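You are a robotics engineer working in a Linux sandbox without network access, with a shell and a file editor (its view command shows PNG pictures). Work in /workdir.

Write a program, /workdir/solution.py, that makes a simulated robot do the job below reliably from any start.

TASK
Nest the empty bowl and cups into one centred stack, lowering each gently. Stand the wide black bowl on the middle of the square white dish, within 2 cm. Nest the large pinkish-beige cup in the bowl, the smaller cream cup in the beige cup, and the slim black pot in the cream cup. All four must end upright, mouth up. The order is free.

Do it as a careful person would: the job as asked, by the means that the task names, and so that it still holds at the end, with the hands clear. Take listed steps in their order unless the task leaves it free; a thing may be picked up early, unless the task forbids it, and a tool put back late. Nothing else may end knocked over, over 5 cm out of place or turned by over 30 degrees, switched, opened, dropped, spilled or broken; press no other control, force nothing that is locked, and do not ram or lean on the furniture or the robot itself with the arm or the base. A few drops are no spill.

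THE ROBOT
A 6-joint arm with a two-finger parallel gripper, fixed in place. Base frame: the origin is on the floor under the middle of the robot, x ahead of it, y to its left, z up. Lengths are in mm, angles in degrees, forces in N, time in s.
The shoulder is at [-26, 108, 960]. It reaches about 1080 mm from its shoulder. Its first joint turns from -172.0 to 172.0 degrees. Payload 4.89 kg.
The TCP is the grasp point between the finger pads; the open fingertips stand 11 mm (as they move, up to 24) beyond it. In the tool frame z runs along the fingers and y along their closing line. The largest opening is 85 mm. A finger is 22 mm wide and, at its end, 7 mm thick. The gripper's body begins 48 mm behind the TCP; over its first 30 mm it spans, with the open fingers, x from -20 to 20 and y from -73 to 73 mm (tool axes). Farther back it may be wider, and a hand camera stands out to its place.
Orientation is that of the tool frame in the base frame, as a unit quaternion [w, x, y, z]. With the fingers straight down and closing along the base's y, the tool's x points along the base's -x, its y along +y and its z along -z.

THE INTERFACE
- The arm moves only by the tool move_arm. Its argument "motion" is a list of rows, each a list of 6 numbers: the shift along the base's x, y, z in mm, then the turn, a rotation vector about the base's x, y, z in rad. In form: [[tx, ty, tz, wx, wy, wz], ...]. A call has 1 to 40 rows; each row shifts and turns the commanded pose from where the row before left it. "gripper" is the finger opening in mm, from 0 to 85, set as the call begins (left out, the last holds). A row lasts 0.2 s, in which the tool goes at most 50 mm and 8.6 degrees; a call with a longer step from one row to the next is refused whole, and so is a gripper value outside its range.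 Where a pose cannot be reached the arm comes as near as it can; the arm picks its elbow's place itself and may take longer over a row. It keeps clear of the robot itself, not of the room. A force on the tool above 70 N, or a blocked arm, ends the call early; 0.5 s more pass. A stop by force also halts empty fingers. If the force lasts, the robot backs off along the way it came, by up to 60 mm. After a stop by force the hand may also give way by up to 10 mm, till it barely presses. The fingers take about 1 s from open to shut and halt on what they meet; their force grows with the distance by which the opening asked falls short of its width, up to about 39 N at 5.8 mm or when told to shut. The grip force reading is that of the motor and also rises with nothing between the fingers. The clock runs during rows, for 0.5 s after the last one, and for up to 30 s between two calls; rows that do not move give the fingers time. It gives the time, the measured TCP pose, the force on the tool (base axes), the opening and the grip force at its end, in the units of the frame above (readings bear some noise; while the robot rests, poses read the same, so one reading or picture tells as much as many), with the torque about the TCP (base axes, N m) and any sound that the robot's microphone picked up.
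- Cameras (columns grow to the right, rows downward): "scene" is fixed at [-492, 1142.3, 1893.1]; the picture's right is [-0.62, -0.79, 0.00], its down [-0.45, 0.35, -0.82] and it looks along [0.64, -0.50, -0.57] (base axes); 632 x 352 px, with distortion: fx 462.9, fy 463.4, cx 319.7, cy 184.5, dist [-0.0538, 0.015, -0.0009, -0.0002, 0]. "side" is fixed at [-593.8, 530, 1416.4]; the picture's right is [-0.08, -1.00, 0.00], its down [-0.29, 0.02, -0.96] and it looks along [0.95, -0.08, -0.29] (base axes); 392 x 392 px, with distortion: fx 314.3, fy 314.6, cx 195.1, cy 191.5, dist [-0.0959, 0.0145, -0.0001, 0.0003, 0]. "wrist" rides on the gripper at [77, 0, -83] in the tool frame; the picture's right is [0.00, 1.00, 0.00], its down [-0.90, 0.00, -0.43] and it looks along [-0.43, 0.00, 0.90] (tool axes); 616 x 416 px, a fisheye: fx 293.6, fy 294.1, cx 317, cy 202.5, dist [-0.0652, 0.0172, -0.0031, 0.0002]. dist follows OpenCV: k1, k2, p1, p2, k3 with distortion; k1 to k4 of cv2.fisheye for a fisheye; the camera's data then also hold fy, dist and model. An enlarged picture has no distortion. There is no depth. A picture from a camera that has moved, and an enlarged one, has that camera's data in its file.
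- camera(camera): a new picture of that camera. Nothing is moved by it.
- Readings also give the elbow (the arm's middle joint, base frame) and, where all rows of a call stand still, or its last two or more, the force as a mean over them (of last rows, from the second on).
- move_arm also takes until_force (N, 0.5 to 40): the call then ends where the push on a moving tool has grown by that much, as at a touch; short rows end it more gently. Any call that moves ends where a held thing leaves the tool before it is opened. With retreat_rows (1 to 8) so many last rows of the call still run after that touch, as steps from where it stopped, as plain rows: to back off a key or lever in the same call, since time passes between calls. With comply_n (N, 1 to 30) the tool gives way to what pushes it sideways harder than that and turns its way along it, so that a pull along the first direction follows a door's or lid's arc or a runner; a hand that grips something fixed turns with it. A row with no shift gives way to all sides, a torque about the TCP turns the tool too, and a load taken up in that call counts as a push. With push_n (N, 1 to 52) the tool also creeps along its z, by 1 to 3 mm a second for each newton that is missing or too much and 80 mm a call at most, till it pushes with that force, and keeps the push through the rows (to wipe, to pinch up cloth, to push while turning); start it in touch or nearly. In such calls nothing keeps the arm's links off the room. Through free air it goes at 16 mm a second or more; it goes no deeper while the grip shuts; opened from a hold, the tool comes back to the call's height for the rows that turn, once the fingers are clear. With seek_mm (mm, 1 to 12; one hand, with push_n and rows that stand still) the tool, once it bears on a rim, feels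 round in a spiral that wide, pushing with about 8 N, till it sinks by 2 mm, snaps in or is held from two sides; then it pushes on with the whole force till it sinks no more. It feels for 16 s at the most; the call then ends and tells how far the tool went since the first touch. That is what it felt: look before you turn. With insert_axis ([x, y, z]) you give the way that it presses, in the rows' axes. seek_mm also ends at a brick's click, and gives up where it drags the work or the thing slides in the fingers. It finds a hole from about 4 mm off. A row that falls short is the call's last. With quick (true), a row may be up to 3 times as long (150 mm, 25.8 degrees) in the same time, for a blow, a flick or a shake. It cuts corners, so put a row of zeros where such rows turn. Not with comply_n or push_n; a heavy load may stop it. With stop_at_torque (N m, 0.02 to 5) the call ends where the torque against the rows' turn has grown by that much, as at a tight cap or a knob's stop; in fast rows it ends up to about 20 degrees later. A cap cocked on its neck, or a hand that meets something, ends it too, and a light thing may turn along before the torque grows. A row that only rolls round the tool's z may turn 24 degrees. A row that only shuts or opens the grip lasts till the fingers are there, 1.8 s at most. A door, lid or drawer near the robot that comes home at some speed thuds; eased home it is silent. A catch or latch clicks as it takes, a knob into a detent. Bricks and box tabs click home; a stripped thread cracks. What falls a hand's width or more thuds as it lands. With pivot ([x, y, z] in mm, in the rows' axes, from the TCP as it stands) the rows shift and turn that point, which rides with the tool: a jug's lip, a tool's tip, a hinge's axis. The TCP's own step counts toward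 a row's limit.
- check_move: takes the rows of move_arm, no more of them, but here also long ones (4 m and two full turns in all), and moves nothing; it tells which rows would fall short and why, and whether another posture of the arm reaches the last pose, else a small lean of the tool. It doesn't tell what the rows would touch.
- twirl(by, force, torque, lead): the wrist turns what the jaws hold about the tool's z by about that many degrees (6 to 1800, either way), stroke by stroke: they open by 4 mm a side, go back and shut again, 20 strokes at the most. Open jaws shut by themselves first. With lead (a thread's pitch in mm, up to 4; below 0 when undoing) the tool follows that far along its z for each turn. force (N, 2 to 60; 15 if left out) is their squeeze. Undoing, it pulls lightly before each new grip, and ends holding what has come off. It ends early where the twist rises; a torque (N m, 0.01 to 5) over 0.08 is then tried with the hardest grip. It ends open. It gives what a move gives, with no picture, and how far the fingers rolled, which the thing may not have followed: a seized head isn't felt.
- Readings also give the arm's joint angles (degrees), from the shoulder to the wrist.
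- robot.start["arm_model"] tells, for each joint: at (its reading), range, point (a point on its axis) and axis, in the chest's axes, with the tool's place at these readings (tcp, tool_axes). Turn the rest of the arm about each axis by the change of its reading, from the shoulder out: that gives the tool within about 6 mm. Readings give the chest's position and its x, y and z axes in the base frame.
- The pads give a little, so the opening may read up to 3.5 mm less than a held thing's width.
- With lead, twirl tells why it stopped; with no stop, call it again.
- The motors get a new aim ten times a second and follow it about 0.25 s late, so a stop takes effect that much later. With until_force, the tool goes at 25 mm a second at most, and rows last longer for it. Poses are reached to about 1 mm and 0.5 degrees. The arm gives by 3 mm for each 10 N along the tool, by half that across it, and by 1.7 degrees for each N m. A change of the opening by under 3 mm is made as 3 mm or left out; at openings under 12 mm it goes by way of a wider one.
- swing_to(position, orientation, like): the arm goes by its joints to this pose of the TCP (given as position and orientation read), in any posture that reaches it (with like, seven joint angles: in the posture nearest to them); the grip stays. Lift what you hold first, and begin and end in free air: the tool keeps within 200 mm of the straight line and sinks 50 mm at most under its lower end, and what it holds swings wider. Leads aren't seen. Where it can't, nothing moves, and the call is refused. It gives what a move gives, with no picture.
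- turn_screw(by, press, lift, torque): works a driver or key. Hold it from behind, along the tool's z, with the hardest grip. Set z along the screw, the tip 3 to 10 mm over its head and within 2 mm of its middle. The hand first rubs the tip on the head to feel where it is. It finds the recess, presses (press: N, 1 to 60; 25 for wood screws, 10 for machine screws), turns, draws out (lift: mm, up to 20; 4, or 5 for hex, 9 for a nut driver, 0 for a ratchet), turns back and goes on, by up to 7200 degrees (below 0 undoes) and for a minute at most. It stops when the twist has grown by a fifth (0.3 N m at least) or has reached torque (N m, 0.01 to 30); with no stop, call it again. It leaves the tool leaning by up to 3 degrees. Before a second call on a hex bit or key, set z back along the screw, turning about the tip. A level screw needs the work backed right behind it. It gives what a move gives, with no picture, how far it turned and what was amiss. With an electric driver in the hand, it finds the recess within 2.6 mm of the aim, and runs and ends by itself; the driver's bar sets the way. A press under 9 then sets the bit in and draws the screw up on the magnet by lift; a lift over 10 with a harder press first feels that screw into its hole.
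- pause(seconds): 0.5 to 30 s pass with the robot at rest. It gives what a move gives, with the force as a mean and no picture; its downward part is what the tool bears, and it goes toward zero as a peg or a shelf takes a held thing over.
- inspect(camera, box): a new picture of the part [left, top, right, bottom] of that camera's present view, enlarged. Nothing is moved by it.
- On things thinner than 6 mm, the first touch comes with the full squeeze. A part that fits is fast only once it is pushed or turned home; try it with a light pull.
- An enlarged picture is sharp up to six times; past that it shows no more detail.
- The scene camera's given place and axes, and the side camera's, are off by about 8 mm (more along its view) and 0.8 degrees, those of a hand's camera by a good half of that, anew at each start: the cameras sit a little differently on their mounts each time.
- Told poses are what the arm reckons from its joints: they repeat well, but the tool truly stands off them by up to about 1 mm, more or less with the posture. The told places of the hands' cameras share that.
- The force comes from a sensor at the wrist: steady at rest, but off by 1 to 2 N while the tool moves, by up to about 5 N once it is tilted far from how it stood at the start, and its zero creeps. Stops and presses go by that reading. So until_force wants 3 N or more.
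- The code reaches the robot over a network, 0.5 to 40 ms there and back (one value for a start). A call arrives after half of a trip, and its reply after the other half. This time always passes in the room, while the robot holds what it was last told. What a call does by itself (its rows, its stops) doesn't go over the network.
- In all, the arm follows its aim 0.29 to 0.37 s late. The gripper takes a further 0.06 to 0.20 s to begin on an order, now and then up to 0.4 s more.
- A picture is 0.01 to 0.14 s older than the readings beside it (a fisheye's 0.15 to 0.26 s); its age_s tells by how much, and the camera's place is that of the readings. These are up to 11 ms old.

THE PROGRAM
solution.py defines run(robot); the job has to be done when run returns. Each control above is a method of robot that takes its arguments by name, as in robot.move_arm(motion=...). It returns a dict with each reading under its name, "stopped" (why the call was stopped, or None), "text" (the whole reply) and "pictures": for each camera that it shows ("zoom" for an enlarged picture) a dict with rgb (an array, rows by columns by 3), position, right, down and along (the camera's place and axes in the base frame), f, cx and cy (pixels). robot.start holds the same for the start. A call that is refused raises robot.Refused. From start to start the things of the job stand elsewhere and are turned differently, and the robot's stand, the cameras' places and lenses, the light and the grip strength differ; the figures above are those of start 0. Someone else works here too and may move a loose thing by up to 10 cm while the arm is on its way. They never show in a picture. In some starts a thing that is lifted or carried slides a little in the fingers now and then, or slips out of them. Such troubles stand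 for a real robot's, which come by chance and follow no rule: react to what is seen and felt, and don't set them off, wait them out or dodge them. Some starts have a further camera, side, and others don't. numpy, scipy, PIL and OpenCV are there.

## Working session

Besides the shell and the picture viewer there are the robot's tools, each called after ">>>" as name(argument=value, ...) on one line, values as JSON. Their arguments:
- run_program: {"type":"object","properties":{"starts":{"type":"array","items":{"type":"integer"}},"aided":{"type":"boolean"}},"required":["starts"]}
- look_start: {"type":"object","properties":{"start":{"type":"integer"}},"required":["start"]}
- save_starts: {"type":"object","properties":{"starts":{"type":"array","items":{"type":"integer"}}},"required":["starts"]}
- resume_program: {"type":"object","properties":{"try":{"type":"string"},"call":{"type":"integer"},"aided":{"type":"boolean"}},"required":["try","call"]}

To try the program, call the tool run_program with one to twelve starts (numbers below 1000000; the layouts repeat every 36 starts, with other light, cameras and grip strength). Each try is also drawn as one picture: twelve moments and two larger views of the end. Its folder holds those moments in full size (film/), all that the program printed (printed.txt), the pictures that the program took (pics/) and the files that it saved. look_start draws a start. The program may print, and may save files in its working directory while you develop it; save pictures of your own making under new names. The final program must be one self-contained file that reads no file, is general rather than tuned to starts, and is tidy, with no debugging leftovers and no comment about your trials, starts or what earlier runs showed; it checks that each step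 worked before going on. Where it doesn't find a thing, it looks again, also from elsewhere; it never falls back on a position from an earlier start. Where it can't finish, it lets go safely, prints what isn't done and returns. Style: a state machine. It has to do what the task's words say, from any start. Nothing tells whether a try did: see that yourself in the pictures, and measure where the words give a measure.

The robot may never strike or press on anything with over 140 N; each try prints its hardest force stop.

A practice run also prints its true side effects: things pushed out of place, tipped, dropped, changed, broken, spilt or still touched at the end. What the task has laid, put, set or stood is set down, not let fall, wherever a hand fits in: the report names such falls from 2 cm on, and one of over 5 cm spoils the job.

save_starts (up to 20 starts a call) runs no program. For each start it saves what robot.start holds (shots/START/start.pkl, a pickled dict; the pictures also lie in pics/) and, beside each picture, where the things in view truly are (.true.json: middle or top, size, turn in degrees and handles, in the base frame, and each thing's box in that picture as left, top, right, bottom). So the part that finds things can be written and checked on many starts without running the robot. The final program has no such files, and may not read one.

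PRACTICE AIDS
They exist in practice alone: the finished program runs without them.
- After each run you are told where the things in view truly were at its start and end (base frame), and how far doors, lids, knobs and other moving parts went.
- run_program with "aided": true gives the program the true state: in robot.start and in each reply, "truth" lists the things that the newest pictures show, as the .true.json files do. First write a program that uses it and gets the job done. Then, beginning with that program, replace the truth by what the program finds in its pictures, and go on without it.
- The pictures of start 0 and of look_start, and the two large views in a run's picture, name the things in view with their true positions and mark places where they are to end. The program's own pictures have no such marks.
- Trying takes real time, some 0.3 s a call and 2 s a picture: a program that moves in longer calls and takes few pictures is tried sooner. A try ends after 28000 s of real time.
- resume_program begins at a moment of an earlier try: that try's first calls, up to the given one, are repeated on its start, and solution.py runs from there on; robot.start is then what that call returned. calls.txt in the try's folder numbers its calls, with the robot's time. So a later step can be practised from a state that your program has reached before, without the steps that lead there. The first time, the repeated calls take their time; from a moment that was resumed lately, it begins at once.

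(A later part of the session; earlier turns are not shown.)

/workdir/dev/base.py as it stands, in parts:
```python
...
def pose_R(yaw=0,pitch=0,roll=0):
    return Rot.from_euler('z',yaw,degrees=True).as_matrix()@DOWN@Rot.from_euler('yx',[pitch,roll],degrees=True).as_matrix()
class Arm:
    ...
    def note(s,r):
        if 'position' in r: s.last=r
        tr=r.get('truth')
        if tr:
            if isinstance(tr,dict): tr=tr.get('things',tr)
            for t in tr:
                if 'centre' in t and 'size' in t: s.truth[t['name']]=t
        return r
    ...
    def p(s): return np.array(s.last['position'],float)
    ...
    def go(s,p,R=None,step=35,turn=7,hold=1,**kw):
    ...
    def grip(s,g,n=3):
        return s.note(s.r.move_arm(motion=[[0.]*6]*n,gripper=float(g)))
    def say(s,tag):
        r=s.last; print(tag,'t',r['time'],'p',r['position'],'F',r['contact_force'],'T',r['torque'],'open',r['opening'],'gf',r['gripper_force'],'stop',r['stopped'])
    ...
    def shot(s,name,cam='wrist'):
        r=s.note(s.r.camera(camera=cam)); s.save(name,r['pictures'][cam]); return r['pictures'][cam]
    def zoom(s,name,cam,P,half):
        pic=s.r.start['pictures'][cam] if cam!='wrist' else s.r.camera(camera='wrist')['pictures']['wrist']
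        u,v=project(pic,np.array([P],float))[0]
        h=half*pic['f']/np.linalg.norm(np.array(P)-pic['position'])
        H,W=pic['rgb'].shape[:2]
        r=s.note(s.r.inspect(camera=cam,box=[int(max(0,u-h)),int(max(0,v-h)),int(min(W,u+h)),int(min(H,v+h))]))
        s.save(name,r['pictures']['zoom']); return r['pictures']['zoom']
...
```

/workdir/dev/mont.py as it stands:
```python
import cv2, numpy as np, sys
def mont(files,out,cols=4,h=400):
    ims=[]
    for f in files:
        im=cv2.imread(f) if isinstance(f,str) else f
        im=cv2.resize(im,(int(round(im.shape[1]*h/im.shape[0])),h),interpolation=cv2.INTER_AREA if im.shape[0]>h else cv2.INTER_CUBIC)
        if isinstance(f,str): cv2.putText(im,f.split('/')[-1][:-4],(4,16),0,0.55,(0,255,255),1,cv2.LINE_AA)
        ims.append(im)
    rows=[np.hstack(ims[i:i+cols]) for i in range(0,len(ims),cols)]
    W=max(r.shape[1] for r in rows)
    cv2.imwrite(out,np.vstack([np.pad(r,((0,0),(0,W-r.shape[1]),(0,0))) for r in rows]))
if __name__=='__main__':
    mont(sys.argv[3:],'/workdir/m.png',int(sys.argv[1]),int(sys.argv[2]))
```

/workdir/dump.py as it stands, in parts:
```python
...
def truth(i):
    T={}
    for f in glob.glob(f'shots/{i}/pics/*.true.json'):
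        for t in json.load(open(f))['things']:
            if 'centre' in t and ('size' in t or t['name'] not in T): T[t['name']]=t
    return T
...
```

View /workdir/m1.png

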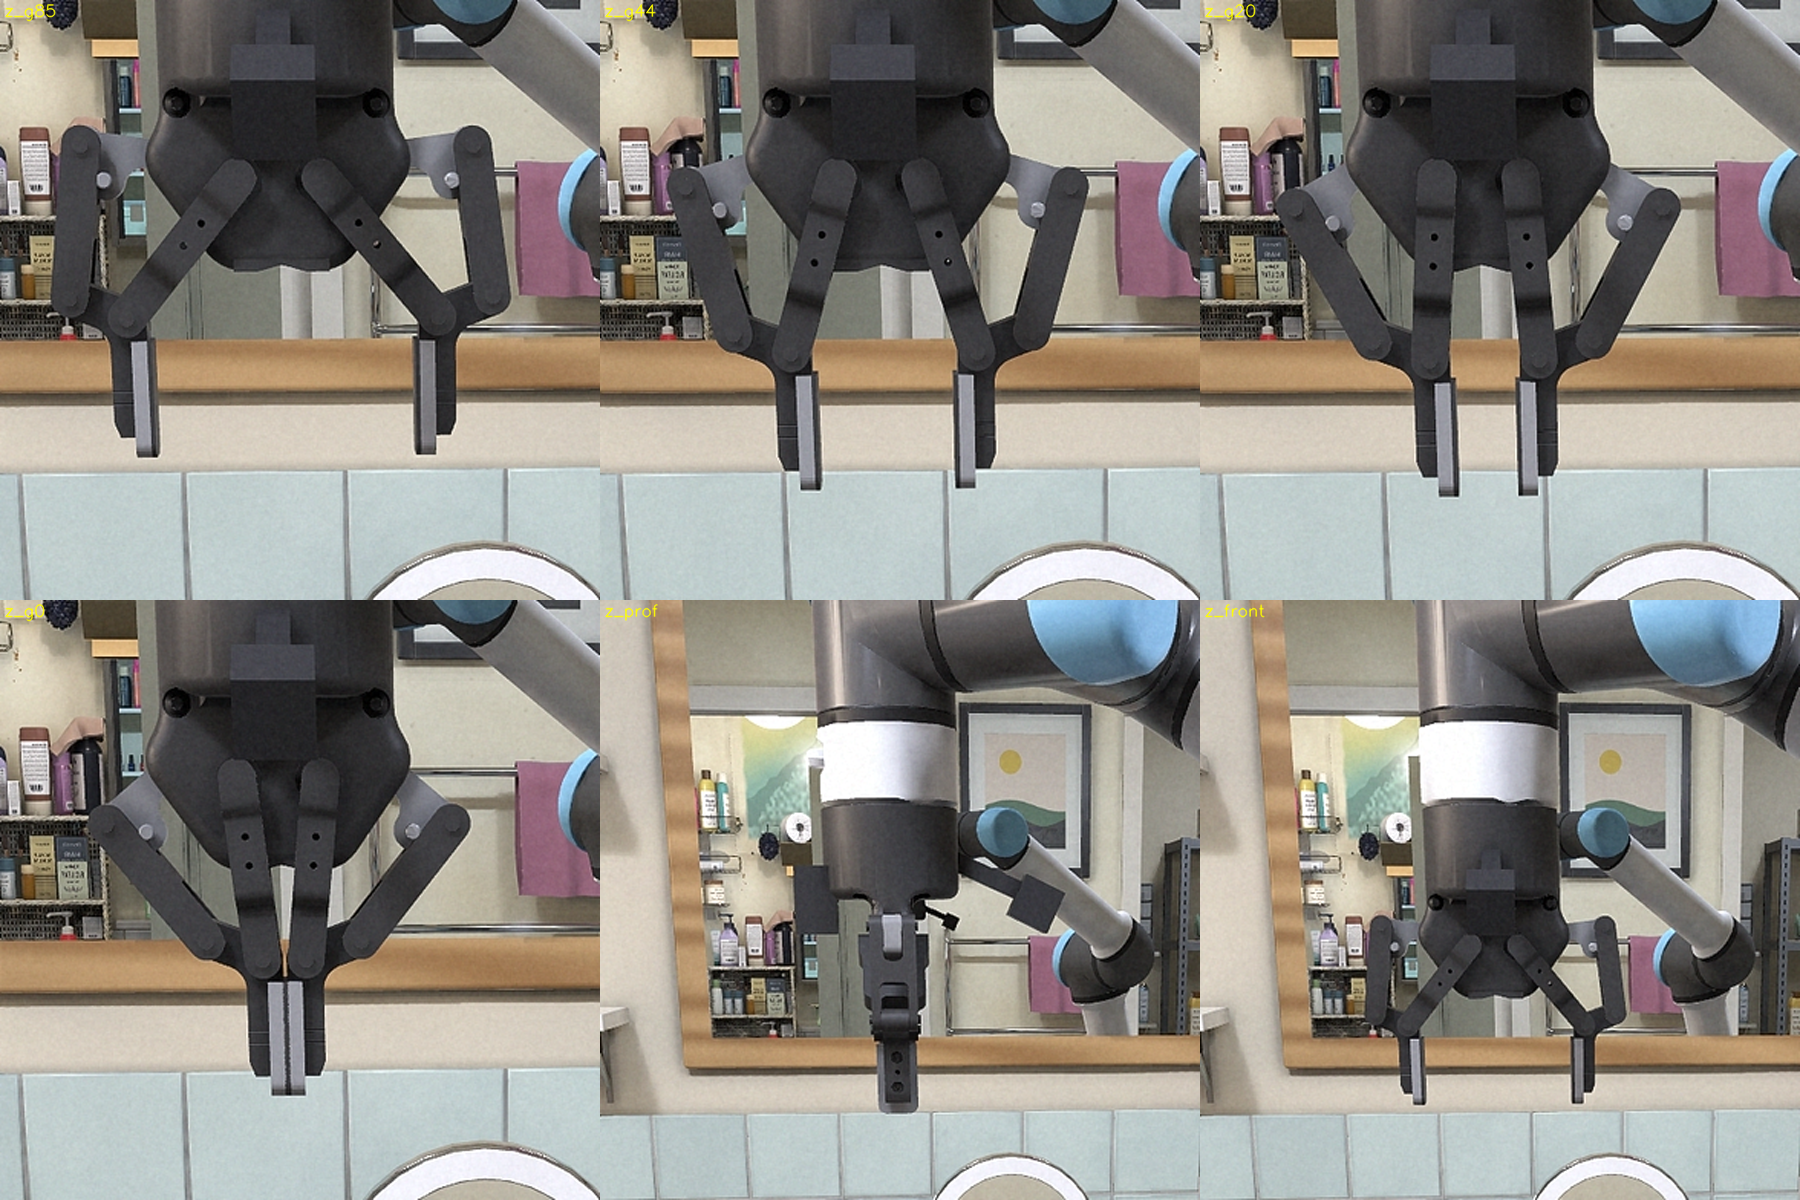

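View /workdir/m.png

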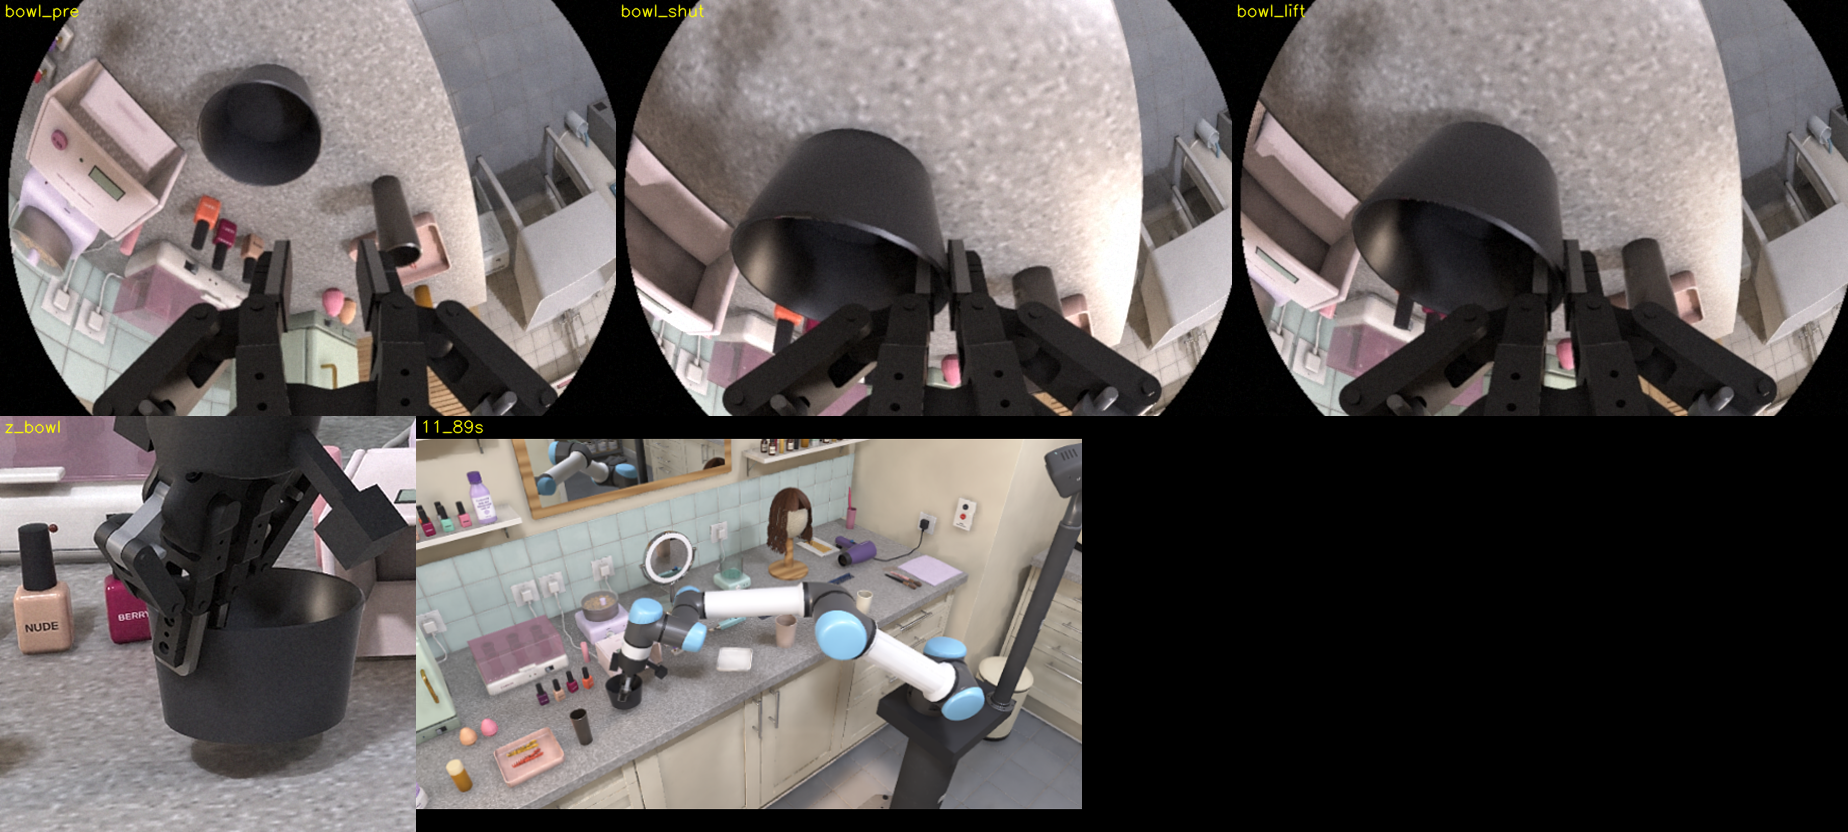

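```bash
cd /workdir; cat > dev/e3.py <<'E'
def run(robot):
    a=Arm(robot)
    def over(name,z,g):
        for _ in range(3):
            c=np.array(a.truth[name]['centre'])
            a.go([c[0],c[1],z],pose_R(0),gripper=g); a.note(robot.camera(camera='wrist'))
            if np.linalg.norm(np.array(a.truth[name]['centre'])-c)<2: break
        a.go([c[0],c[1],z],pose_R(0))
        return np.array(a.truth[name]['centre'])
    for name,top in [('brush cup',975),('dosing cup',955)]:
        c=over(name,1040,0)
        a.go([c[0],c[1],top+10],pose_R(0),step=10)
        a.go([c[0],c[1],top-40],pose_R(0),step=2,until_force=4); a.say(name+' probe'); print('tip depth',top-a.p[2]+24)
        a.go([c[0],c[1],1040],pose_R(0))
    b=np.array(a.truth['brush cup']['centre'])
    for depth,g in [(14,27),(14,32),(6,38)]:
        print('=====',depth,g)
        c=over('dosing cup',1030,12)
        z0=a.truth['dosing cup']['foot_top_z'][1]
        a.go([c[0],c[1],z0+24-depth],pose_R(0),step=4,until_force=5); a.say('in')
        a.grip(g); a.say(f'g{g}'); a.shot(f'cream_{depth}_{g}')
        a.go(a.p+[0,0,15],step=4); a.note(robot.pause(seconds=1)); a.say('lifted'); a.shot(f'lift_{depth}_{g}'); print(a.truth['dosing cup'])
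        a.go([c[0],c[1],1075],pose_R(0),step=30); a.go([b[0]+90,b[1],1075],pose_R(0),step=30)
        a.shot('cream_near'); print(a.truth['dosing cup']); a.zoom(f'z_carry_{depth}_{g}','side',a.p,70)
        b=np.array(a.truth['brush cup']['centre'])
        a.go([b[0],b[1],1075],pose_R(0),step=20); a.go([b[0],b[1],1075],pose_R(0),step=20); a.shot('cream_above')
        print(a.truth['dosing cup'])
        a.go([b[0],b[1],1000],pose_R(0),step=5,until_force=4); a.say('half'); a.shot('cream_half')
        a.go([b[0],b[1],955],pose_R(0),step=1.5,until_force=3); a.say('down'); a.shot(f'down_{depth}_{g}'); a.zoom(f'z_down_{depth}_{g}','side',a.p,70)
        print(a.truth['dosing cup'],a.truth['brush cup'])
        a.grip(12); a.say('rel')
        a.go([b[0],b[1],1060],pose_R(0),step=10); a.go([b[0]+70,b[1],1060],pose_R(0)); a.shot('nested'); a.zoom('z_nested','wrist',[b[0],b[1],960],60)
        print(a.truth['dosing cup'],a.truth['brush cup'])
E
cat dev/base.py dev/e3.py > solution.py
```

```text
(no output)
```

>>> run_program(starts=[0], aided=true)

```text
start 0: the program ran to its end; ended at 123 s after 97 calls; force stops 0; side effects: none; picture: runs/005_start0/film.png
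truly, at the start (base frame, mm): tint bowl middle [549.0, 799.0, 910.0], turned 42.0 degrees; pill dish middle [522.0, 438.0, 887.0], turned 49.0 degrees; brush cup middle [497.0, 244.0, 928.0], turned 72.0 degrees; tint bowl top [549.0, 799.0, 885.0], turned 42.0 degrees; dosing cup middle [429.0, -43.0, 918.0], turned 147.0 degrees; brush cup top [497.0, 244.0, 885.0], turned 72.0 degrees; brush pot middle [494.0, 958.0, 930.0], turned -54.0 degrees; dosing cup top [429.0, -43.0, 885.0], turned 147.0 degrees
truly, at the end (base frame, mm): tint bowl middle [549.0, 799.0, 910.0], turned 42.0 degrees; pill dish middle [522.0, 438.0, 887.0], turned 49.0 degrees; brush cup middle [491.0, 151.0, 928.0], turned 72.0 degrees; tint bowl top [549.0, 799.0, 885.0], turned 42.0 degrees; dosing cup middle [492.0, 154.0, 923.0], turned 144.0 degrees; brush cup top [491.0, 151.0, 885.0], turned 72.0 degrees; brush pot middle [494.0, 958.0, 930.0], turned -54.0 degrees; dosing cup top [492.0, 154.0, 890.0], turned 144.0 degrees; heated hair brush middle [698.0, 70.0, 901.0], turned -90.0 degrees; heat mat middle [698.0, 70.0, 881.0], turned -90.0 degrees; nail buffer switch middle [698.0, 294.0, 911.0], slid to 0.0 (shut 0.0, open 13.0); heated hair brush switch middle [698.0, -21.0, 916.0], slid to -0.0 (shut 0.0, open 13.0); nail buffer middle [698.0, 323.0, 893.0], turned -90.0 degrees; powder compact lid middle [803.0, 280.0, 895.0], turned to -0.0 degrees (shut 0.0, open 125.0); powder compact middle [803.0, 280.0, 885.0], turned -82.0 degrees; felt bit middle [698.0, 412.0, 893.0], turned to -0.0 degrees (shut 0.0, open 360.0)
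truly, parts that move: felt bit turns from 0 (shut) to 360 (open) degrees: -0 at the start, -0 to -0 on the way, -0 at the end; powder compact lid turns from 0 (shut) to 125 (open) degrees: -0 at the start, -0 to -0 on the way, -0 at the end; heated hair brush switch slides from 0 (shut) to 13 (open) mm: -0 at the start, -0 to -0 on the way, -0 at the end; nail buffer switch slides from 0 (shut) to 13 (open) mm: 0 at the start, 0 to 0 on the way, 0 at the end; scrub disc turns from 0 (shut) to 360 (open) degrees: -0 at the start, -0 to -0 on the way, -0 at the end; brush washer start button slides from 0 (shut) to 3 (open) mm: -0 at the start, -0 to -0 on the way, -0 at the end
as asked; the commanded pose now lies on the row's line, as far along as the tool got
{'name': 'dosing cup', 'centre': [491.0, 152.0, 923.0], 'size': [56.0, 53.0, 75.0], 'yaw': 146.0, 'tilt': 0, 'foot_top_z': [885.0, 961.0]} {'name': 'brush cup', 'centre': [491.0, 151.0, 928.0], 'size': [72.0, 68.0, 95.0], 'yaw': 72.0, 'tilt': 0, 'foot_top_z': [880.0, 975.0]}
rel t 87.8 p [491.1, 151.5, 969.5] F [-0.1, -0.3, 0.4] T [0.04, -0.02, -0.01] open 11.6 gf 0.0 stop None
{'name': 'dosing cup', 'centre': [492.0, 152.0, 923.0], 'size': [56.0, 53.0, 75.0], 'yaw': 144.0, 'tilt': 0, 'foot_top_z': [885.0, 960.0]} {'name': 'brush cup', 'centre': [491.0, 151.0, 928.0], 'size': [72.0, 68.0, 95.0], 'yaw': 72.0, 'tilt': 0, 'foot_top_z': [880.0, 975.0]}
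===== 6 38
in t 98.2 p [491.9, 151.9, 978.3] F [-0.5, 0.3, -0.1] T [-0.04, -0.09, 0.01] open 11.6 gf 0.1 stop None
g38 t 99.9 p [491.9, 151.9, 978.2] F [-0.7, -0.1, 0.0] T [0.03, -0.12, 0.0] open 39.1 gf 0.0 stop None
lifted t 103.1 p [491.6, 151.9, 993.3] F [0.0, 0.0, -0.9] T [0.01, 0.0, -0.01] open 39.1 gf 0.1 stop None
{'name': 'dosing cup', 'centre': [492.0, 152.0, 939.0], 'size': [56.0, 53.0, 75.0], 'yaw': 144.0, 'tilt': 0, 'foot_top_z': [901.0, 977.0]}
{'name': 'dosing cup', 'centre': [582.0, 151.0, 1020.0], 'size': [56.0, 53.0, 75.0], 'yaw': 144.0, 'tilt': 1, 'foot_top_z': [982.0, 1058.0]}
{'name': 'dosing cup', 'centre': [491.0, 151.0, 1021.0], 'size': [56.0, 53.0, 75.0], 'yaw': 144.0, 'tilt': 0, 'foot_top_z': [983.0, 1059.0]}
half t 113.1 p [491.5, 150.6, 1000.4] F [-0.4, -0.1, 0.4] T [0.01, -0.07, 0.0] open 39.1 gf 0.0 stop None
down t 117.4 p [491.7, 151.2, 977.5] F [0.7, -0.4, 2.0] T [0.02, 0.07, -0.02] open 34.3 gf 0.2 stop stopped in row 19: the force on the tool changed by as much as was asked; the commanded pose now lies on the row's line, as far along as the tool got
{'name': 'dosing cup', 'centre': [492.0, 151.0, 923.0], 'size': [56.0, 53.0, 75.0], 'yaw': 144.0, 'tilt': 0, 'foot_top_z': [885.0, 960.0]} {'name': 'brush cup', 'centre': [491.0, 151.0, 928.0], 'size': [72.0, 68.0, 95.0], 'yaw': 72.0, 'tilt': 0, 'foot_top_z': [880.0, 975.0]}
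rel t 119.1 p [491.0, 151.1, 976.8] F [0.2, -0.5, -0.1] T [0.08, 0.01, 0.01] open 11.9 gf 0.2 stop None
{'name': 'dosing cup', 'centre': [492.0, 154.0, 923.0], 'size': [56.0, 53.0, 75.0], 'yaw': 144.0, 'tilt': 0, 'foot_top_z': [885.0, 960.0]} {'name': 'brush cup', 'centre': [491.0, 151.0, 928.0], 'size': [72.0, 68.0, 95.0], 'yaw': 72.0, 'tilt': 0, 'foot_top_z': [880.0, 975.0]}
```

```bash
cd /workdir/runs/005_start0; cut -c1-300 printed.txt; python3 ../../dev/mont.py 4 380 z_carry*.png z_nested.png z_down*.png cream_half.png lift_*.png cream_near.png cream_above.png nested.png
```

```text
brush cup probe t 12.4 p [491.6, 151.4, 951.9] F [-0.8, 0.2, 0.9] T [0.0, -0.06, 0.01] open 0.0 gf 29.8 stop stopped in row 19: the force on the tool changed by as much as was asked; the commanded pose now lies on the row's line, as far along as the tool got
tip depth 47.10000000000002
dosing cup probe t 23.4 p [429.3, -43.6, 935.9] F [-0.4, 0.0, 0.8] T [-0.01, -0.06, 0.01] open 0.0 gf 30.2 stop stopped in row 17: the force on the tool changed by as much as was asked; the commanded pose now lies on the row's line, as far along as the tool got
tip depth 43.10000000000002
===== 14 27
in t 31.2 p [428.8, -43.1, 964.0] F [-0.2, -0.2, 0.3] T [0.02, -0.03, 0.02] open 11.9 gf 0.0 stop None
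g27 t 32.8 p [428.8, -43.1, 964.1] F [0.0, 0.0, 0.8] T [-0.02, -0.01, 0.02] open 26.9 gf 0.2 stop None
lifted t 36.0 p [428.7, -43.1, 979.3] F [0.3, 0.0, -1.1] T [0.01, 0.03, -0.01] open 26.9 gf 0.1 stop None
{'name': 'dosing cup', 'centre': [429.0, -43.0, 933.0], 'size': [56.0, 53.0, 75.0], 'yaw': 147.0, 'tilt': 0, 'foot_top_z': [895.0, 970.0]}
{'name': 'dosing cup', 'centre': [581.0, 151.0, 1029.0], 'size': [56.0, 53.0, 75.0], 'yaw': 147.0, 'tilt': 0, 'foot_top_z': [991.0, 1067.0]}
{'name': 'dosing cup', 'centre': [491.0, 150.0, 1029.0], 'size': [56.0, 53.0, 75.0], 'yaw': 147.0, 'tilt': 0, 'foot_top_z': [991.0, 1067.0]}
half t 47.4 p [490.7, 150.5, 1000.1] F [-0.2, -0.1, 0.0] T [0.02, -0.02, 0.0] open 26.9 gf 0.0 stop None
down t 52.5 p [490.9, 150.6, 969.4] F [0.0, 0.2, 0.5] T [0.0, -0.03, 0.01] open 26.9 gf 0.1 stop stopped in row 23: the force on the tool changed by as much as was asked; the commanded pose now lies on the row's line, as far along as the tool got
{'name': 'dosing cup', 'centre': [491.0, 150.0, 923.0], 'size': [56.0, 53.0, 75.0], 'yaw': 147.0, 'tilt': 1, 'foot_top_z': [885.0, 961.0]} {'name': 'brush cup', 'centre': [491.0, 151.0, 928.0], 'size': [72.0, 68.0, 95.0], 'yaw': 72.0, 'tilt': 0, 'foot_top_z': [880.0, 975.0]}
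rel t 54.5 p [490.8, 150.6, 969.4] F [-0.1, -0.5, 0.4] T [0.09, -0.01, -0.01] open 11.9 gf 0.1 stop None
{'name': 'dosing cup', 'centre': [490.0, 150.0, 923.0], 'size': [56.0, 53.0, 75.0], 'yaw': 147.0, 'tilt': 0, 'foot_top_z': [885.0, 960.0]} {'name': 'brush cup', 'centre': [491.0, 151.0, 928.0], 'size': [72.0, 68.0, 95.0], 'yaw': 72.0, 'tilt': 0, 'foot_top_z': [880.0, 975.0]}
===== 14 32
in t 65.4 p [489.7, 150.4, 969.7] F [-0.1, 0.0, 0.5] T [0.0, -0.02, 0.0] open 11.9 gf 0.0 stop None
g32 t 67.1 p [489.7, 150.4, 969.7] F [0.1, -0.3, -0.1] T [0.05, 0.0, 0.0] open 32.6 gf 0.2 stop None
lifted t 70.3 p [489.9, 150.2, 984.1] F [-0.6, -0.7, -0.6] T [0.1, -0.09, -0.01] open 32.6 gf 0.0 stop None
{'name': 'dosing cup', 'centre': [490.0, 150.0, 937.0], 'size': [56.0, 53.0, 75.0], 'yaw': 146.0, 'tilt': 0, 'foot_top_z': [900.0, 975.0]}
{'name': 'dosing cup', 'centre': [582.0, 151.0, 1028.0], 'size': [56.0, 53.0, 75.0], 'yaw': 146.0, 'tilt': 1, 'foot_top_z': [990.0, 1066.0]}
{'name': 'dosing cup', 'centre': [491.0, 152.0, 1028.0], 'size': [56.0, 53.0, 75.0], 'yaw': 146.0, 'tilt': 1, 'foot_top_z': [990.0, 1066.0]}
half t 80.8 p [491.8, 151.0, 1000.2] F [-0.4, -0.1, 0.2] T [0.02, -0.07, 0.01] open 32.6 gf 0.0 stop None
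down t 85.9 p [491.2, 151.4, 969.4] F [-0.4, -0.4, 0.4] T [0.08, -0.05, 0.01] open 32.6 gf 0.0 stop stopped in row 23: the force on the tool changed by as much as was asked; the commanded pose now lies on the row's line, as far along as the tool got
{'name': 'dosing cup', 'centre': [491.0, 152.0, 923.0], 'size': [56.0, 53.0, 75.0], 'yaw': 146.0, 'tilt': 0, 'foot_top_z': [885.0, 961.0]} {'name': 'brush cup', 'centre': [491.0, 151.0, 928.0], 'size': [72.0, 68.0, 95.0], 'yaw': 72.0, 'tilt': 0, 'foot_top_z': [880.0, 975.0]}
rel t 87.8 p [491.1, 151.5, 969.5] F [-0.1, -0.3, 0.4] T [0.04, -0.02, -0.01] open 11.6 gf 0.0 stop None
{'name': 'dosing cup', 'centre': [492.0, 152.0, 923.0], 'size': [56.0, 53.0, 75.0], 'yaw': 144.0, 'tilt': 0, 'foot_top_z': [885.0, 960.0]} {'name': 'brush cup', 'centre': [491.0, 151.0, 928.0], 'size': [72.0, 68.0, 95.0], 'yaw': 72.0, 'tilt': 0, 'foot_top_z': [880.0, 975.0]}
===== 6 38
in t 98.2 p [491.9, 151.9, 978.3] F [-0.5, 0.3, -0.1] T [-0.04, -0.09, 0.01] open 11.6 gf 0.1 stop None
g38 t 99.9 p [491.9, 151.9, 978.2] F [-0.7, -0.1, 0.0] T [0.03, -0.12, 0.0] open 39.1 gf 0.0 stop None
lifted t 103.1 p [491.6, 151.9, 993.3] F [0.0, 0.0, -0.9] T [0.01, 0.0, -0.01] open 39.1 gf 0.1 stop None
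{'name': 'dosing cup', 'centre': [492.0, 152.0, 939.0], 'size': [56.0, 53.0, 75.0], 'yaw': 144.0, 'tilt': 0, 'foot_top_z': [901.0, 977.0]}
{'name': 'dosing cup', 'centre': [582.0, 151.0, 1020.0], 'size': [56.0, 53.0, 75.0], 'yaw': 144.0, 'tilt': 1, 'foot_top_z': [982.0, 1058.0]}
{'name': 'dosing cup', 'centre': [491.0, 151.0, 1021.0], 'size': [56.0, 53.0, 75.0], 'yaw': 144.0, 'tilt': 0, 'foot_top_z': [983.0, 1059.0]}
half t 113.1 p [491.5, 150.6, 1000.4] F [-0.4, -0.1, 0.4] T [0.01, -0.07, 0.0] open 39.1 gf 0.0 stop None
down t 117.4 p [491.7, 151.2, 977.5] F [0.7, -0.4, 2.0] T [0.02, 0.07, -0.02] open 34.3 gf 0.2 stop stopped in row 19: the force on the tool changed by as much as was asked; the commanded pose now lies on the row's line, as far along as the tool got
{'name': 'dosing cup', 'centre': [492.0, 151.0, 923.0], 'size': [56.0, 53.0, 75.0], 'yaw': 144.0, 'tilt': 0, 'foot_top_z': [885.0, 960.0]} {'name': 'brush cup', 'centre': [491.0, 151.0, 928.0], 'size': [72.0, 68.0, 95.0], 'yaw': 72.0, 'tilt': 0, 'foot_top_z': [880.0, 975.0]}
rel t 119.1 p [491.0, 151.1, 976.8] F [0.2, -0.5, -0.1] T [0.08, 0.01, 0.01] open 11.9 gf 0.2 stop None
{'name': 'dosing cup', 'centre': [492.0, 154.0, 923.0], 'size': [56.0, 53.0, 75.0], 'yaw': 144.0, 'tilt': 0, 'foot_top_z': [885.0, 960.0]} {'name': 'brush cup', 'centre': [491.0, 151.0, 928.0], 'size': [72.0, 68.0, 95.0], 'yaw': 72.0, 'tilt': 0, 'foot_top_z': [880.0, 975.0]}
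```

View /workdir/m.png

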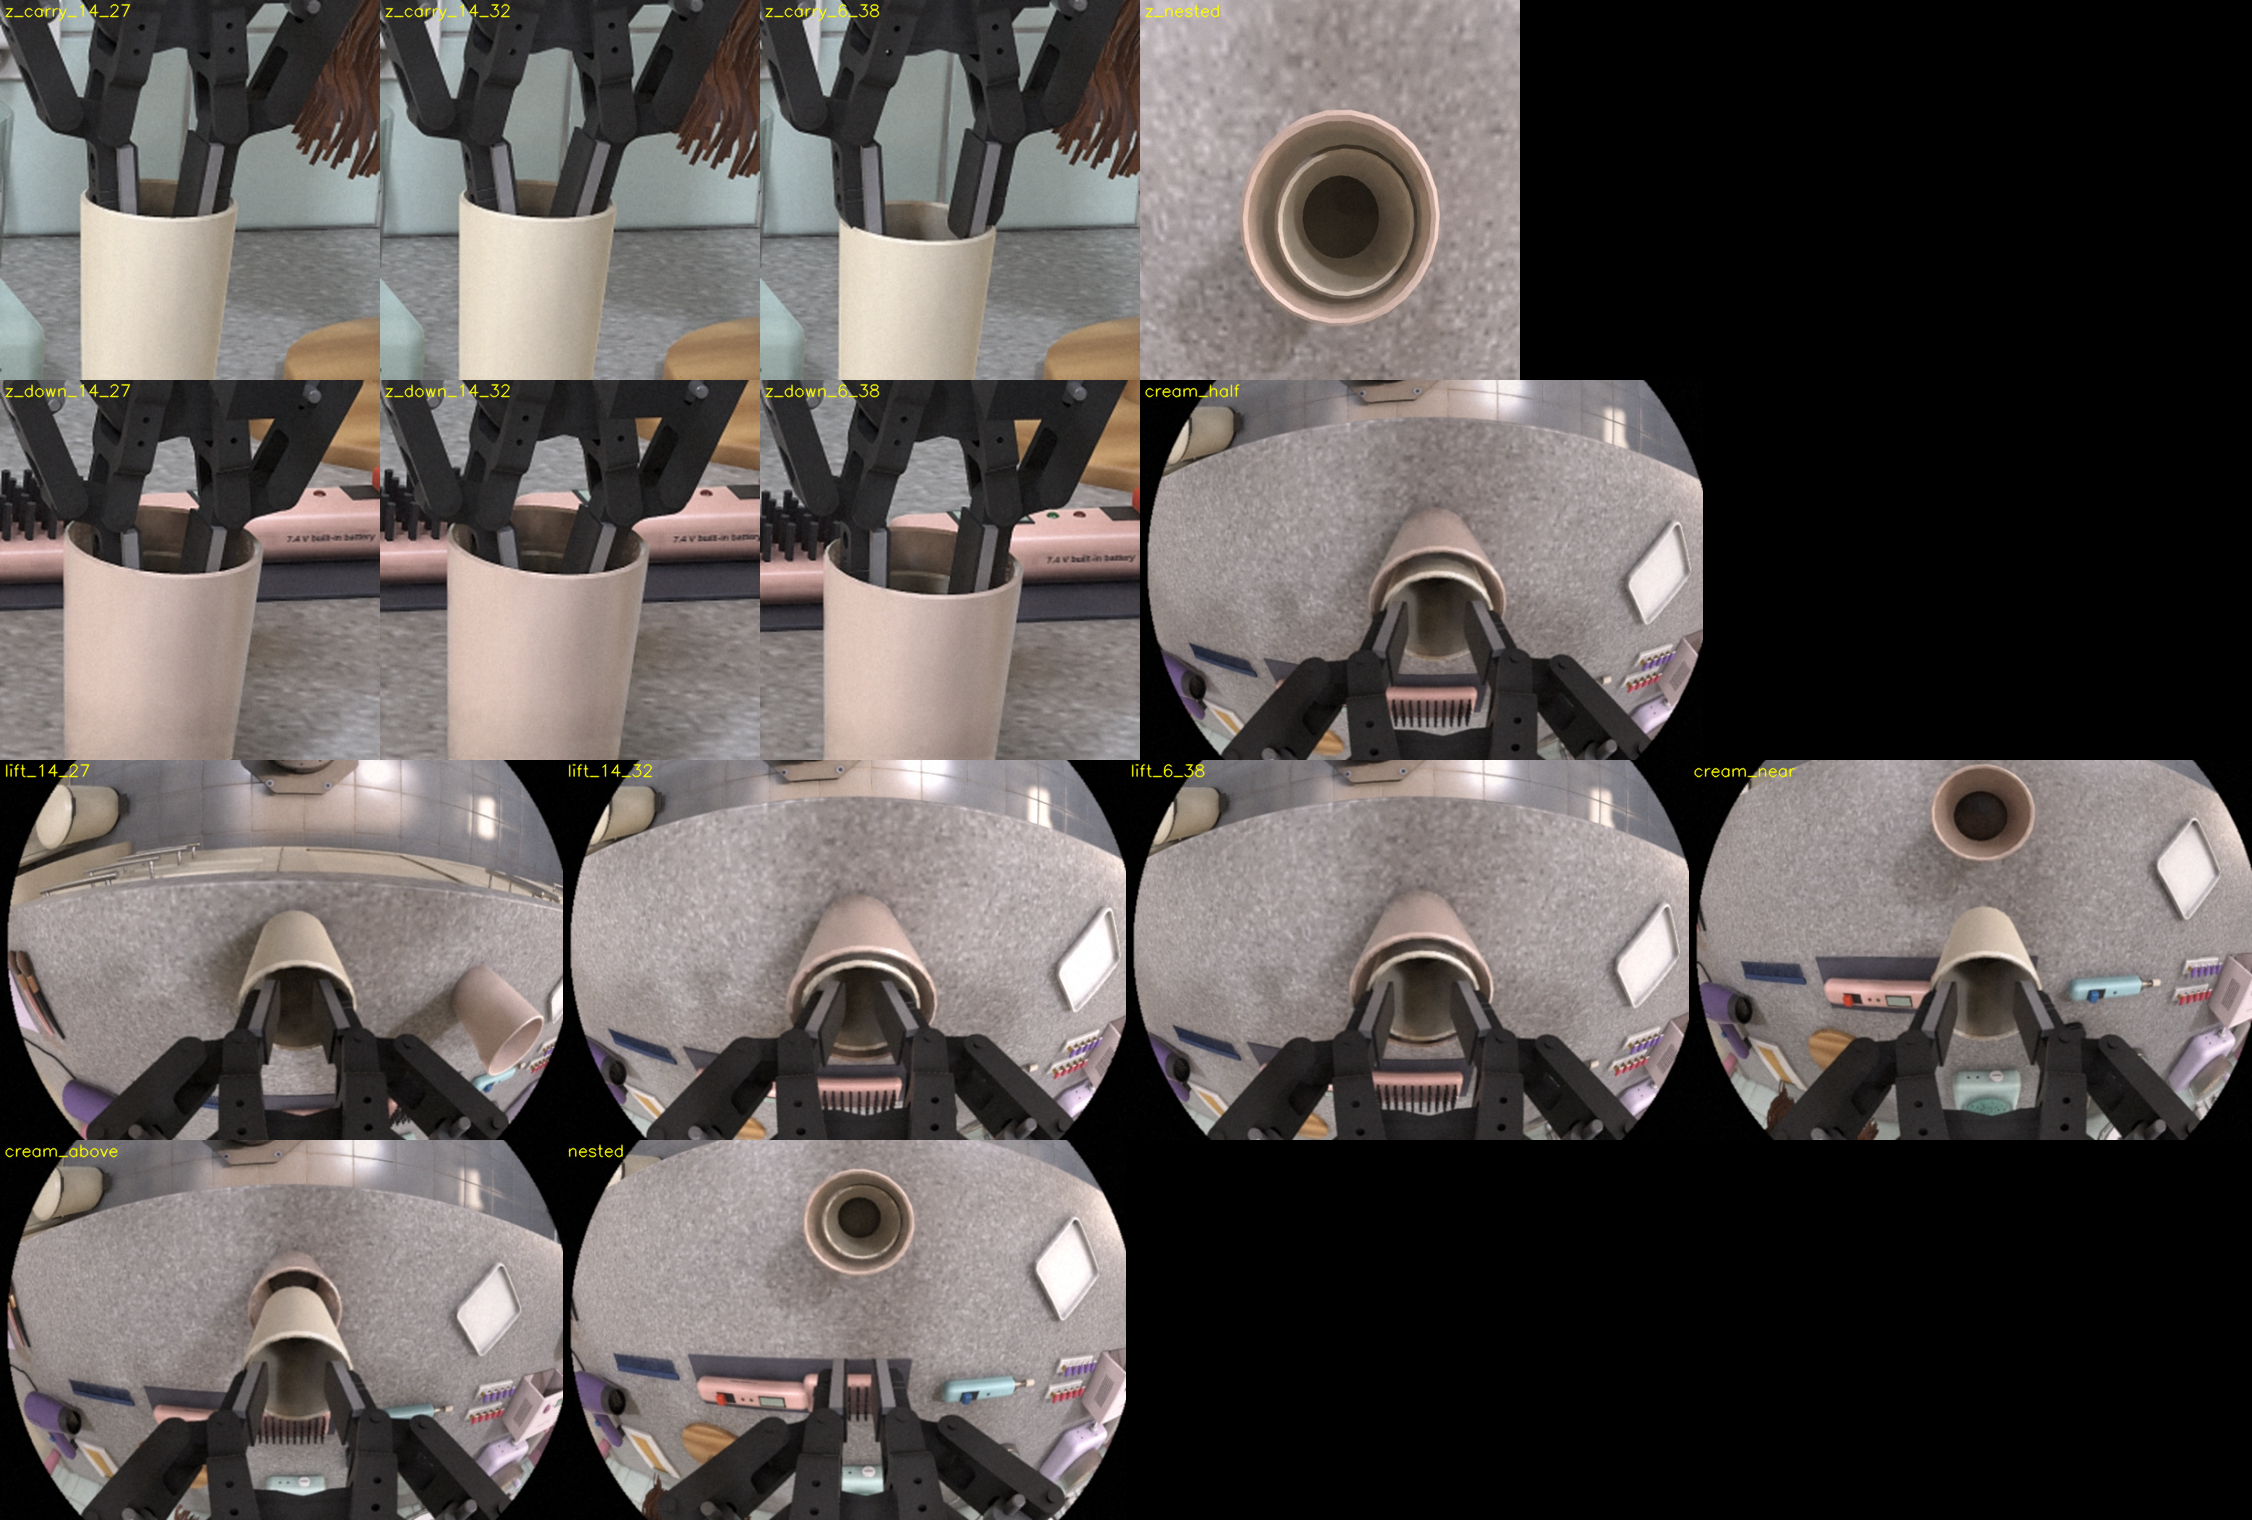

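```bash
cd /workdir; cat > dev/e4.py <<'E'
NAMES={'bowl':'tint bowl','beige':'brush cup','cream':'dosing cup','pot':'brush pot','dish':'pill dish'}
H={'bowl':60,'beige':95,'cream':75,'pot':100,'dish':14}
RAD={'bowl':52,'beige':36,'cream':28,'pot':22,'dish':75}
def stretch(p,R):
    W=p-242*R[:,2]-[60,0,960]
    q=np.arctan2(W[1],W[0])-np.arcsin(134/np.hypot(W[0],W[1]))
    n=np.array([-np.sin(q),np.cos(q),0]); a5=np.cross(R[:,2],n); a5/=np.linalg.norm(a5)
    return np.linalg.norm(W-100*a5-134*n)
def azim(p): return np.degrees(np.arctan2(p[1],p[0]-60))
def tip(g): return np.interp(g,[0,20,44,60,72,85],[24,23.8,21.7,18.7,15.5,11])
def run(robot):
    a=Arm(robot)
    def tr(k): return a.truth[NAMES[k]]
    def pos(k): return np.array(tr(k)['centre'])
    def look(name=None):
        if name: a.shot(name)
        else: a.note(robot.camera(camera='wrist'))
    def log(k,tag):
        t=tr(k); r=a.last
        print(f"   {tag:8s} t {r['time']:.1f} tcp {a.p} rel {pos(k)-a.p} tilt {t['tilt']} foot {t['foot_top_z'][0]} open {r['opening']} gf {r['gripper_force']} F {r['contact_force']}", (r['stopped'] or '')[:110], r.get('sound',''))
    # survey pictures
    azs=[azim(pos(k)) for k in NAMES]
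    n=0
    for az in np.linspace(min(azs),max(azs)-10,5):
        p=np.array([60+540*np.cos(np.radians(az)),540*np.sin(np.radians(az)),1130])
        a.go(p,pose_R(az),hold=2); look(f'sv{n}'); n+=1
    d=pos('dish'); az=azim(d); u=np.array([np.cos(np.radians(az)),np.sin(np.radians(az)),0])
    for yaw,pitch,roll in [(80,0,0),(0,-25,0),(-80,0,0),(0,20,0)]:
        R=pose_R(az+yaw,pitch,roll); p=np.array([d[0],d[1],880.])-R[:,2]*210+R[:,0]*0
        a.go(p,R,hold=2); look(f'cal{n}'); n+=1
    def grasp(k,stage):
        c=pos(k); top=tr(k)['foot_top_z'][1]; az=azim(c); best=None
        others=[(pos(o)[:2],RAD[o]) for o in NAMES if o!=k and tr(o)['foot_top_z'][1]>900]
        for pitch in ([0] if k!='bowl' and not stage else range(0,70,5)):
            for dy in (range(-90,91,15) if pitch==0 else range(-30,31,15)):
                for side in ([1,-1] if k=='bowl' else [0]):
                    R=pose_R(az+dy,-pitch,7*side); y=pose_R(az+dy)[:,1]
                    if k=='bowl': p=np.r_[c[:2],top-22]+y*side*47.5-R[:,2]*23
                    elif stage: p=np.r_[c[:2],top-28]-R[:,2]*8
                    else: p=np.r_[c[:2],top-{'beige':28,'cream':15,'pot':13}[k]+tip({'beige':70,'cream':12,'pot':42}[k])]
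                    if max(stretch(p,R),stretch(p+[0,0,35],R))>808: continue
                    pts=[p+y*s*(30 if k in('bowl','cream') else 60) for s in(1,-1)]
                    cl=min([np.linalg.norm(q[:2]-o)-r for q in pts for o,r in others]+[40])
                    back=max(q[0] for q in pts)-c[0]
                    sc=cl-pitch*.5-abs(dy)*.1-back*.1
                    if best is None or sc>best[0]: best=(sc,p,R,az+dy,pitch,side)
        return best
    def transfer(k,dest,stage=False):
        for attempt in range(3):
            print('==',k,'->',dest,attempt,tr(k))
            if tr(k)['tilt']>20: print('LYING'); return False
            g0={'bowl':30,'beige':85,'cream':10,'pot':66}[k]
            for _ in range(3):
                c=pos(k); _,p,R,yaw,pitch,side=grasp(k,stage)
                pre=p-R[:,2]*110; pre[2]=max(pre[2],1040)
                while stretch(pre,R)>808: pre[:2]-=5*(pre[:2]-[60,0])/np.linalg.norm(pre[:2]-[60,0])
                a.go(pre,R,gripper=g0,hold=2); look(f'pre_{k}{int(stage)}_{attempt}')
                a.go(p-R[:,2]*(65 if stage else 38),R,hold=2,step=20); look(f'hov_{k}{int(stage)}_{attempt}')
                if np.linalg.norm(pos(k)-c)<3: break
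                print('moved',c,pos(k),a.last['time']); a.go(pre,R)
            print('   grasp',p,yaw,pitch,side,a.last['joint angles'])
            a.go(p,R,step=5,until_force=5); log(k,'at')
            a.grip({'bowl':0,'beige':0,'cream':26,'pot':0}[k]); log(k,'shut')
            a.go(p+[0,0,20],R,step=5,hold=2); look(f'lift_{k}{int(stage)}_{attempt}'); log(k,'lift')
            def goal(): return np.array(dest,float) if stage else np.r_[pos(dest)[:2],tr(dest)['foot_top_z'][0]+5]
            rel=np.r_[pos(k)[:2],tr(k)['foot_top_z'][0]]-a.p
            G=goal(); dyaw=azim(G)-azim(c); Q=Rot.from_euler('z',dyaw,degrees=True).as_matrix()
            R2=Q@R; rel2=Q@rel
            zc=995-rel[2]
            up=np.r_[a.p[:2],zc]
            while stretch(up,R)>808: up[:2]-=5*(up[:2]-[60,0])/np.linalg.norm(up[:2]-[60,0])
            def lost(): return np.linalg.norm(pos(k)-a.p)>110 or (k!='cream' and a.last['opening']<1)
            a.go(up,R,step=20); look(); log(k,'up')
            if not lost():
                end=np.r_[(G-rel2)[:2],zc]
                a.go(end-pose_R(yaw+dyaw)[:,0]*80,R2,step=20,hold=2); look(f'near_{k}{int(stage)}_{attempt}'); log(k,'near')
            if not lost():
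                G=goal(); rel2=np.r_[pos(k)[:2],tr(k)['foot_top_z'][0]]-a.p
                a.go(np.r_[(G-rel2)[:2],zc],R2,step=15,hold=2); look(f'above_{k}{int(stage)}_{attempt}'); log(k,'above')
            if lost():
                a.note(robot.pause(seconds=2)); look(f'lost_{k}{int(stage)}_{attempt}'); a.note(robot.camera(camera='scene')); print('LOST',tr(k)); continue
            G=goal(); rel2=np.r_[pos(k)[:2],tr(k)['foot_top_z'][0]]-a.p
            a.go(G-rel2+[0,0,8],R2,step=5,until_force=4); log(k,'low')
            a.go(G-rel2-[0,0,8],R2,step=1.5,until_force=3); look(); log(k,'down')
            a.grip({'bowl':25,'beige':85,'cream':10,'pot':60}[k]); log(k,'open')
            a.go(a.p-R2[:,2]*70,R2,step=10)
            G=goal(); R3=pose_R(azim(G)); a.go(np.r_[G[:2],1075]-R3[:,0]*60,R3,hold=2); look(f'done_{k}{int(stage)}_{attempt}')
            print('   done',tr(k),'off',pos(k)[:2]-G[:2]); return True
    if not transfer('bowl','dish'): return
    if grasp('pot',False) is None:
        c=pos('pot'); best=None
        D=(pos('pot')-pos('cream'))[:2]; D/=np.linalg.norm(D)
        for t in range(150,400,20):
            q=pos('dish')[:2]+np.array([0,1.])*t if abs(D[0])<.5 else pos('dish')[:2]+D*t
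            if np.linalg.norm(q-[60,0])<800: best=q
            if t>=190 and best is not None: break
        if best is None: best=pos('dish')[:2]+[-100,130]
        if not transfer('pot',[best[0],best[1],880],True): return
    for k,dst in [('beige','bowl'),('cream','beige'),('pot','cream')]:
        if not transfer(k,dst): return
E
cat dev/base.py dev/e4.py > solution.py
```

```text
(no output)
```

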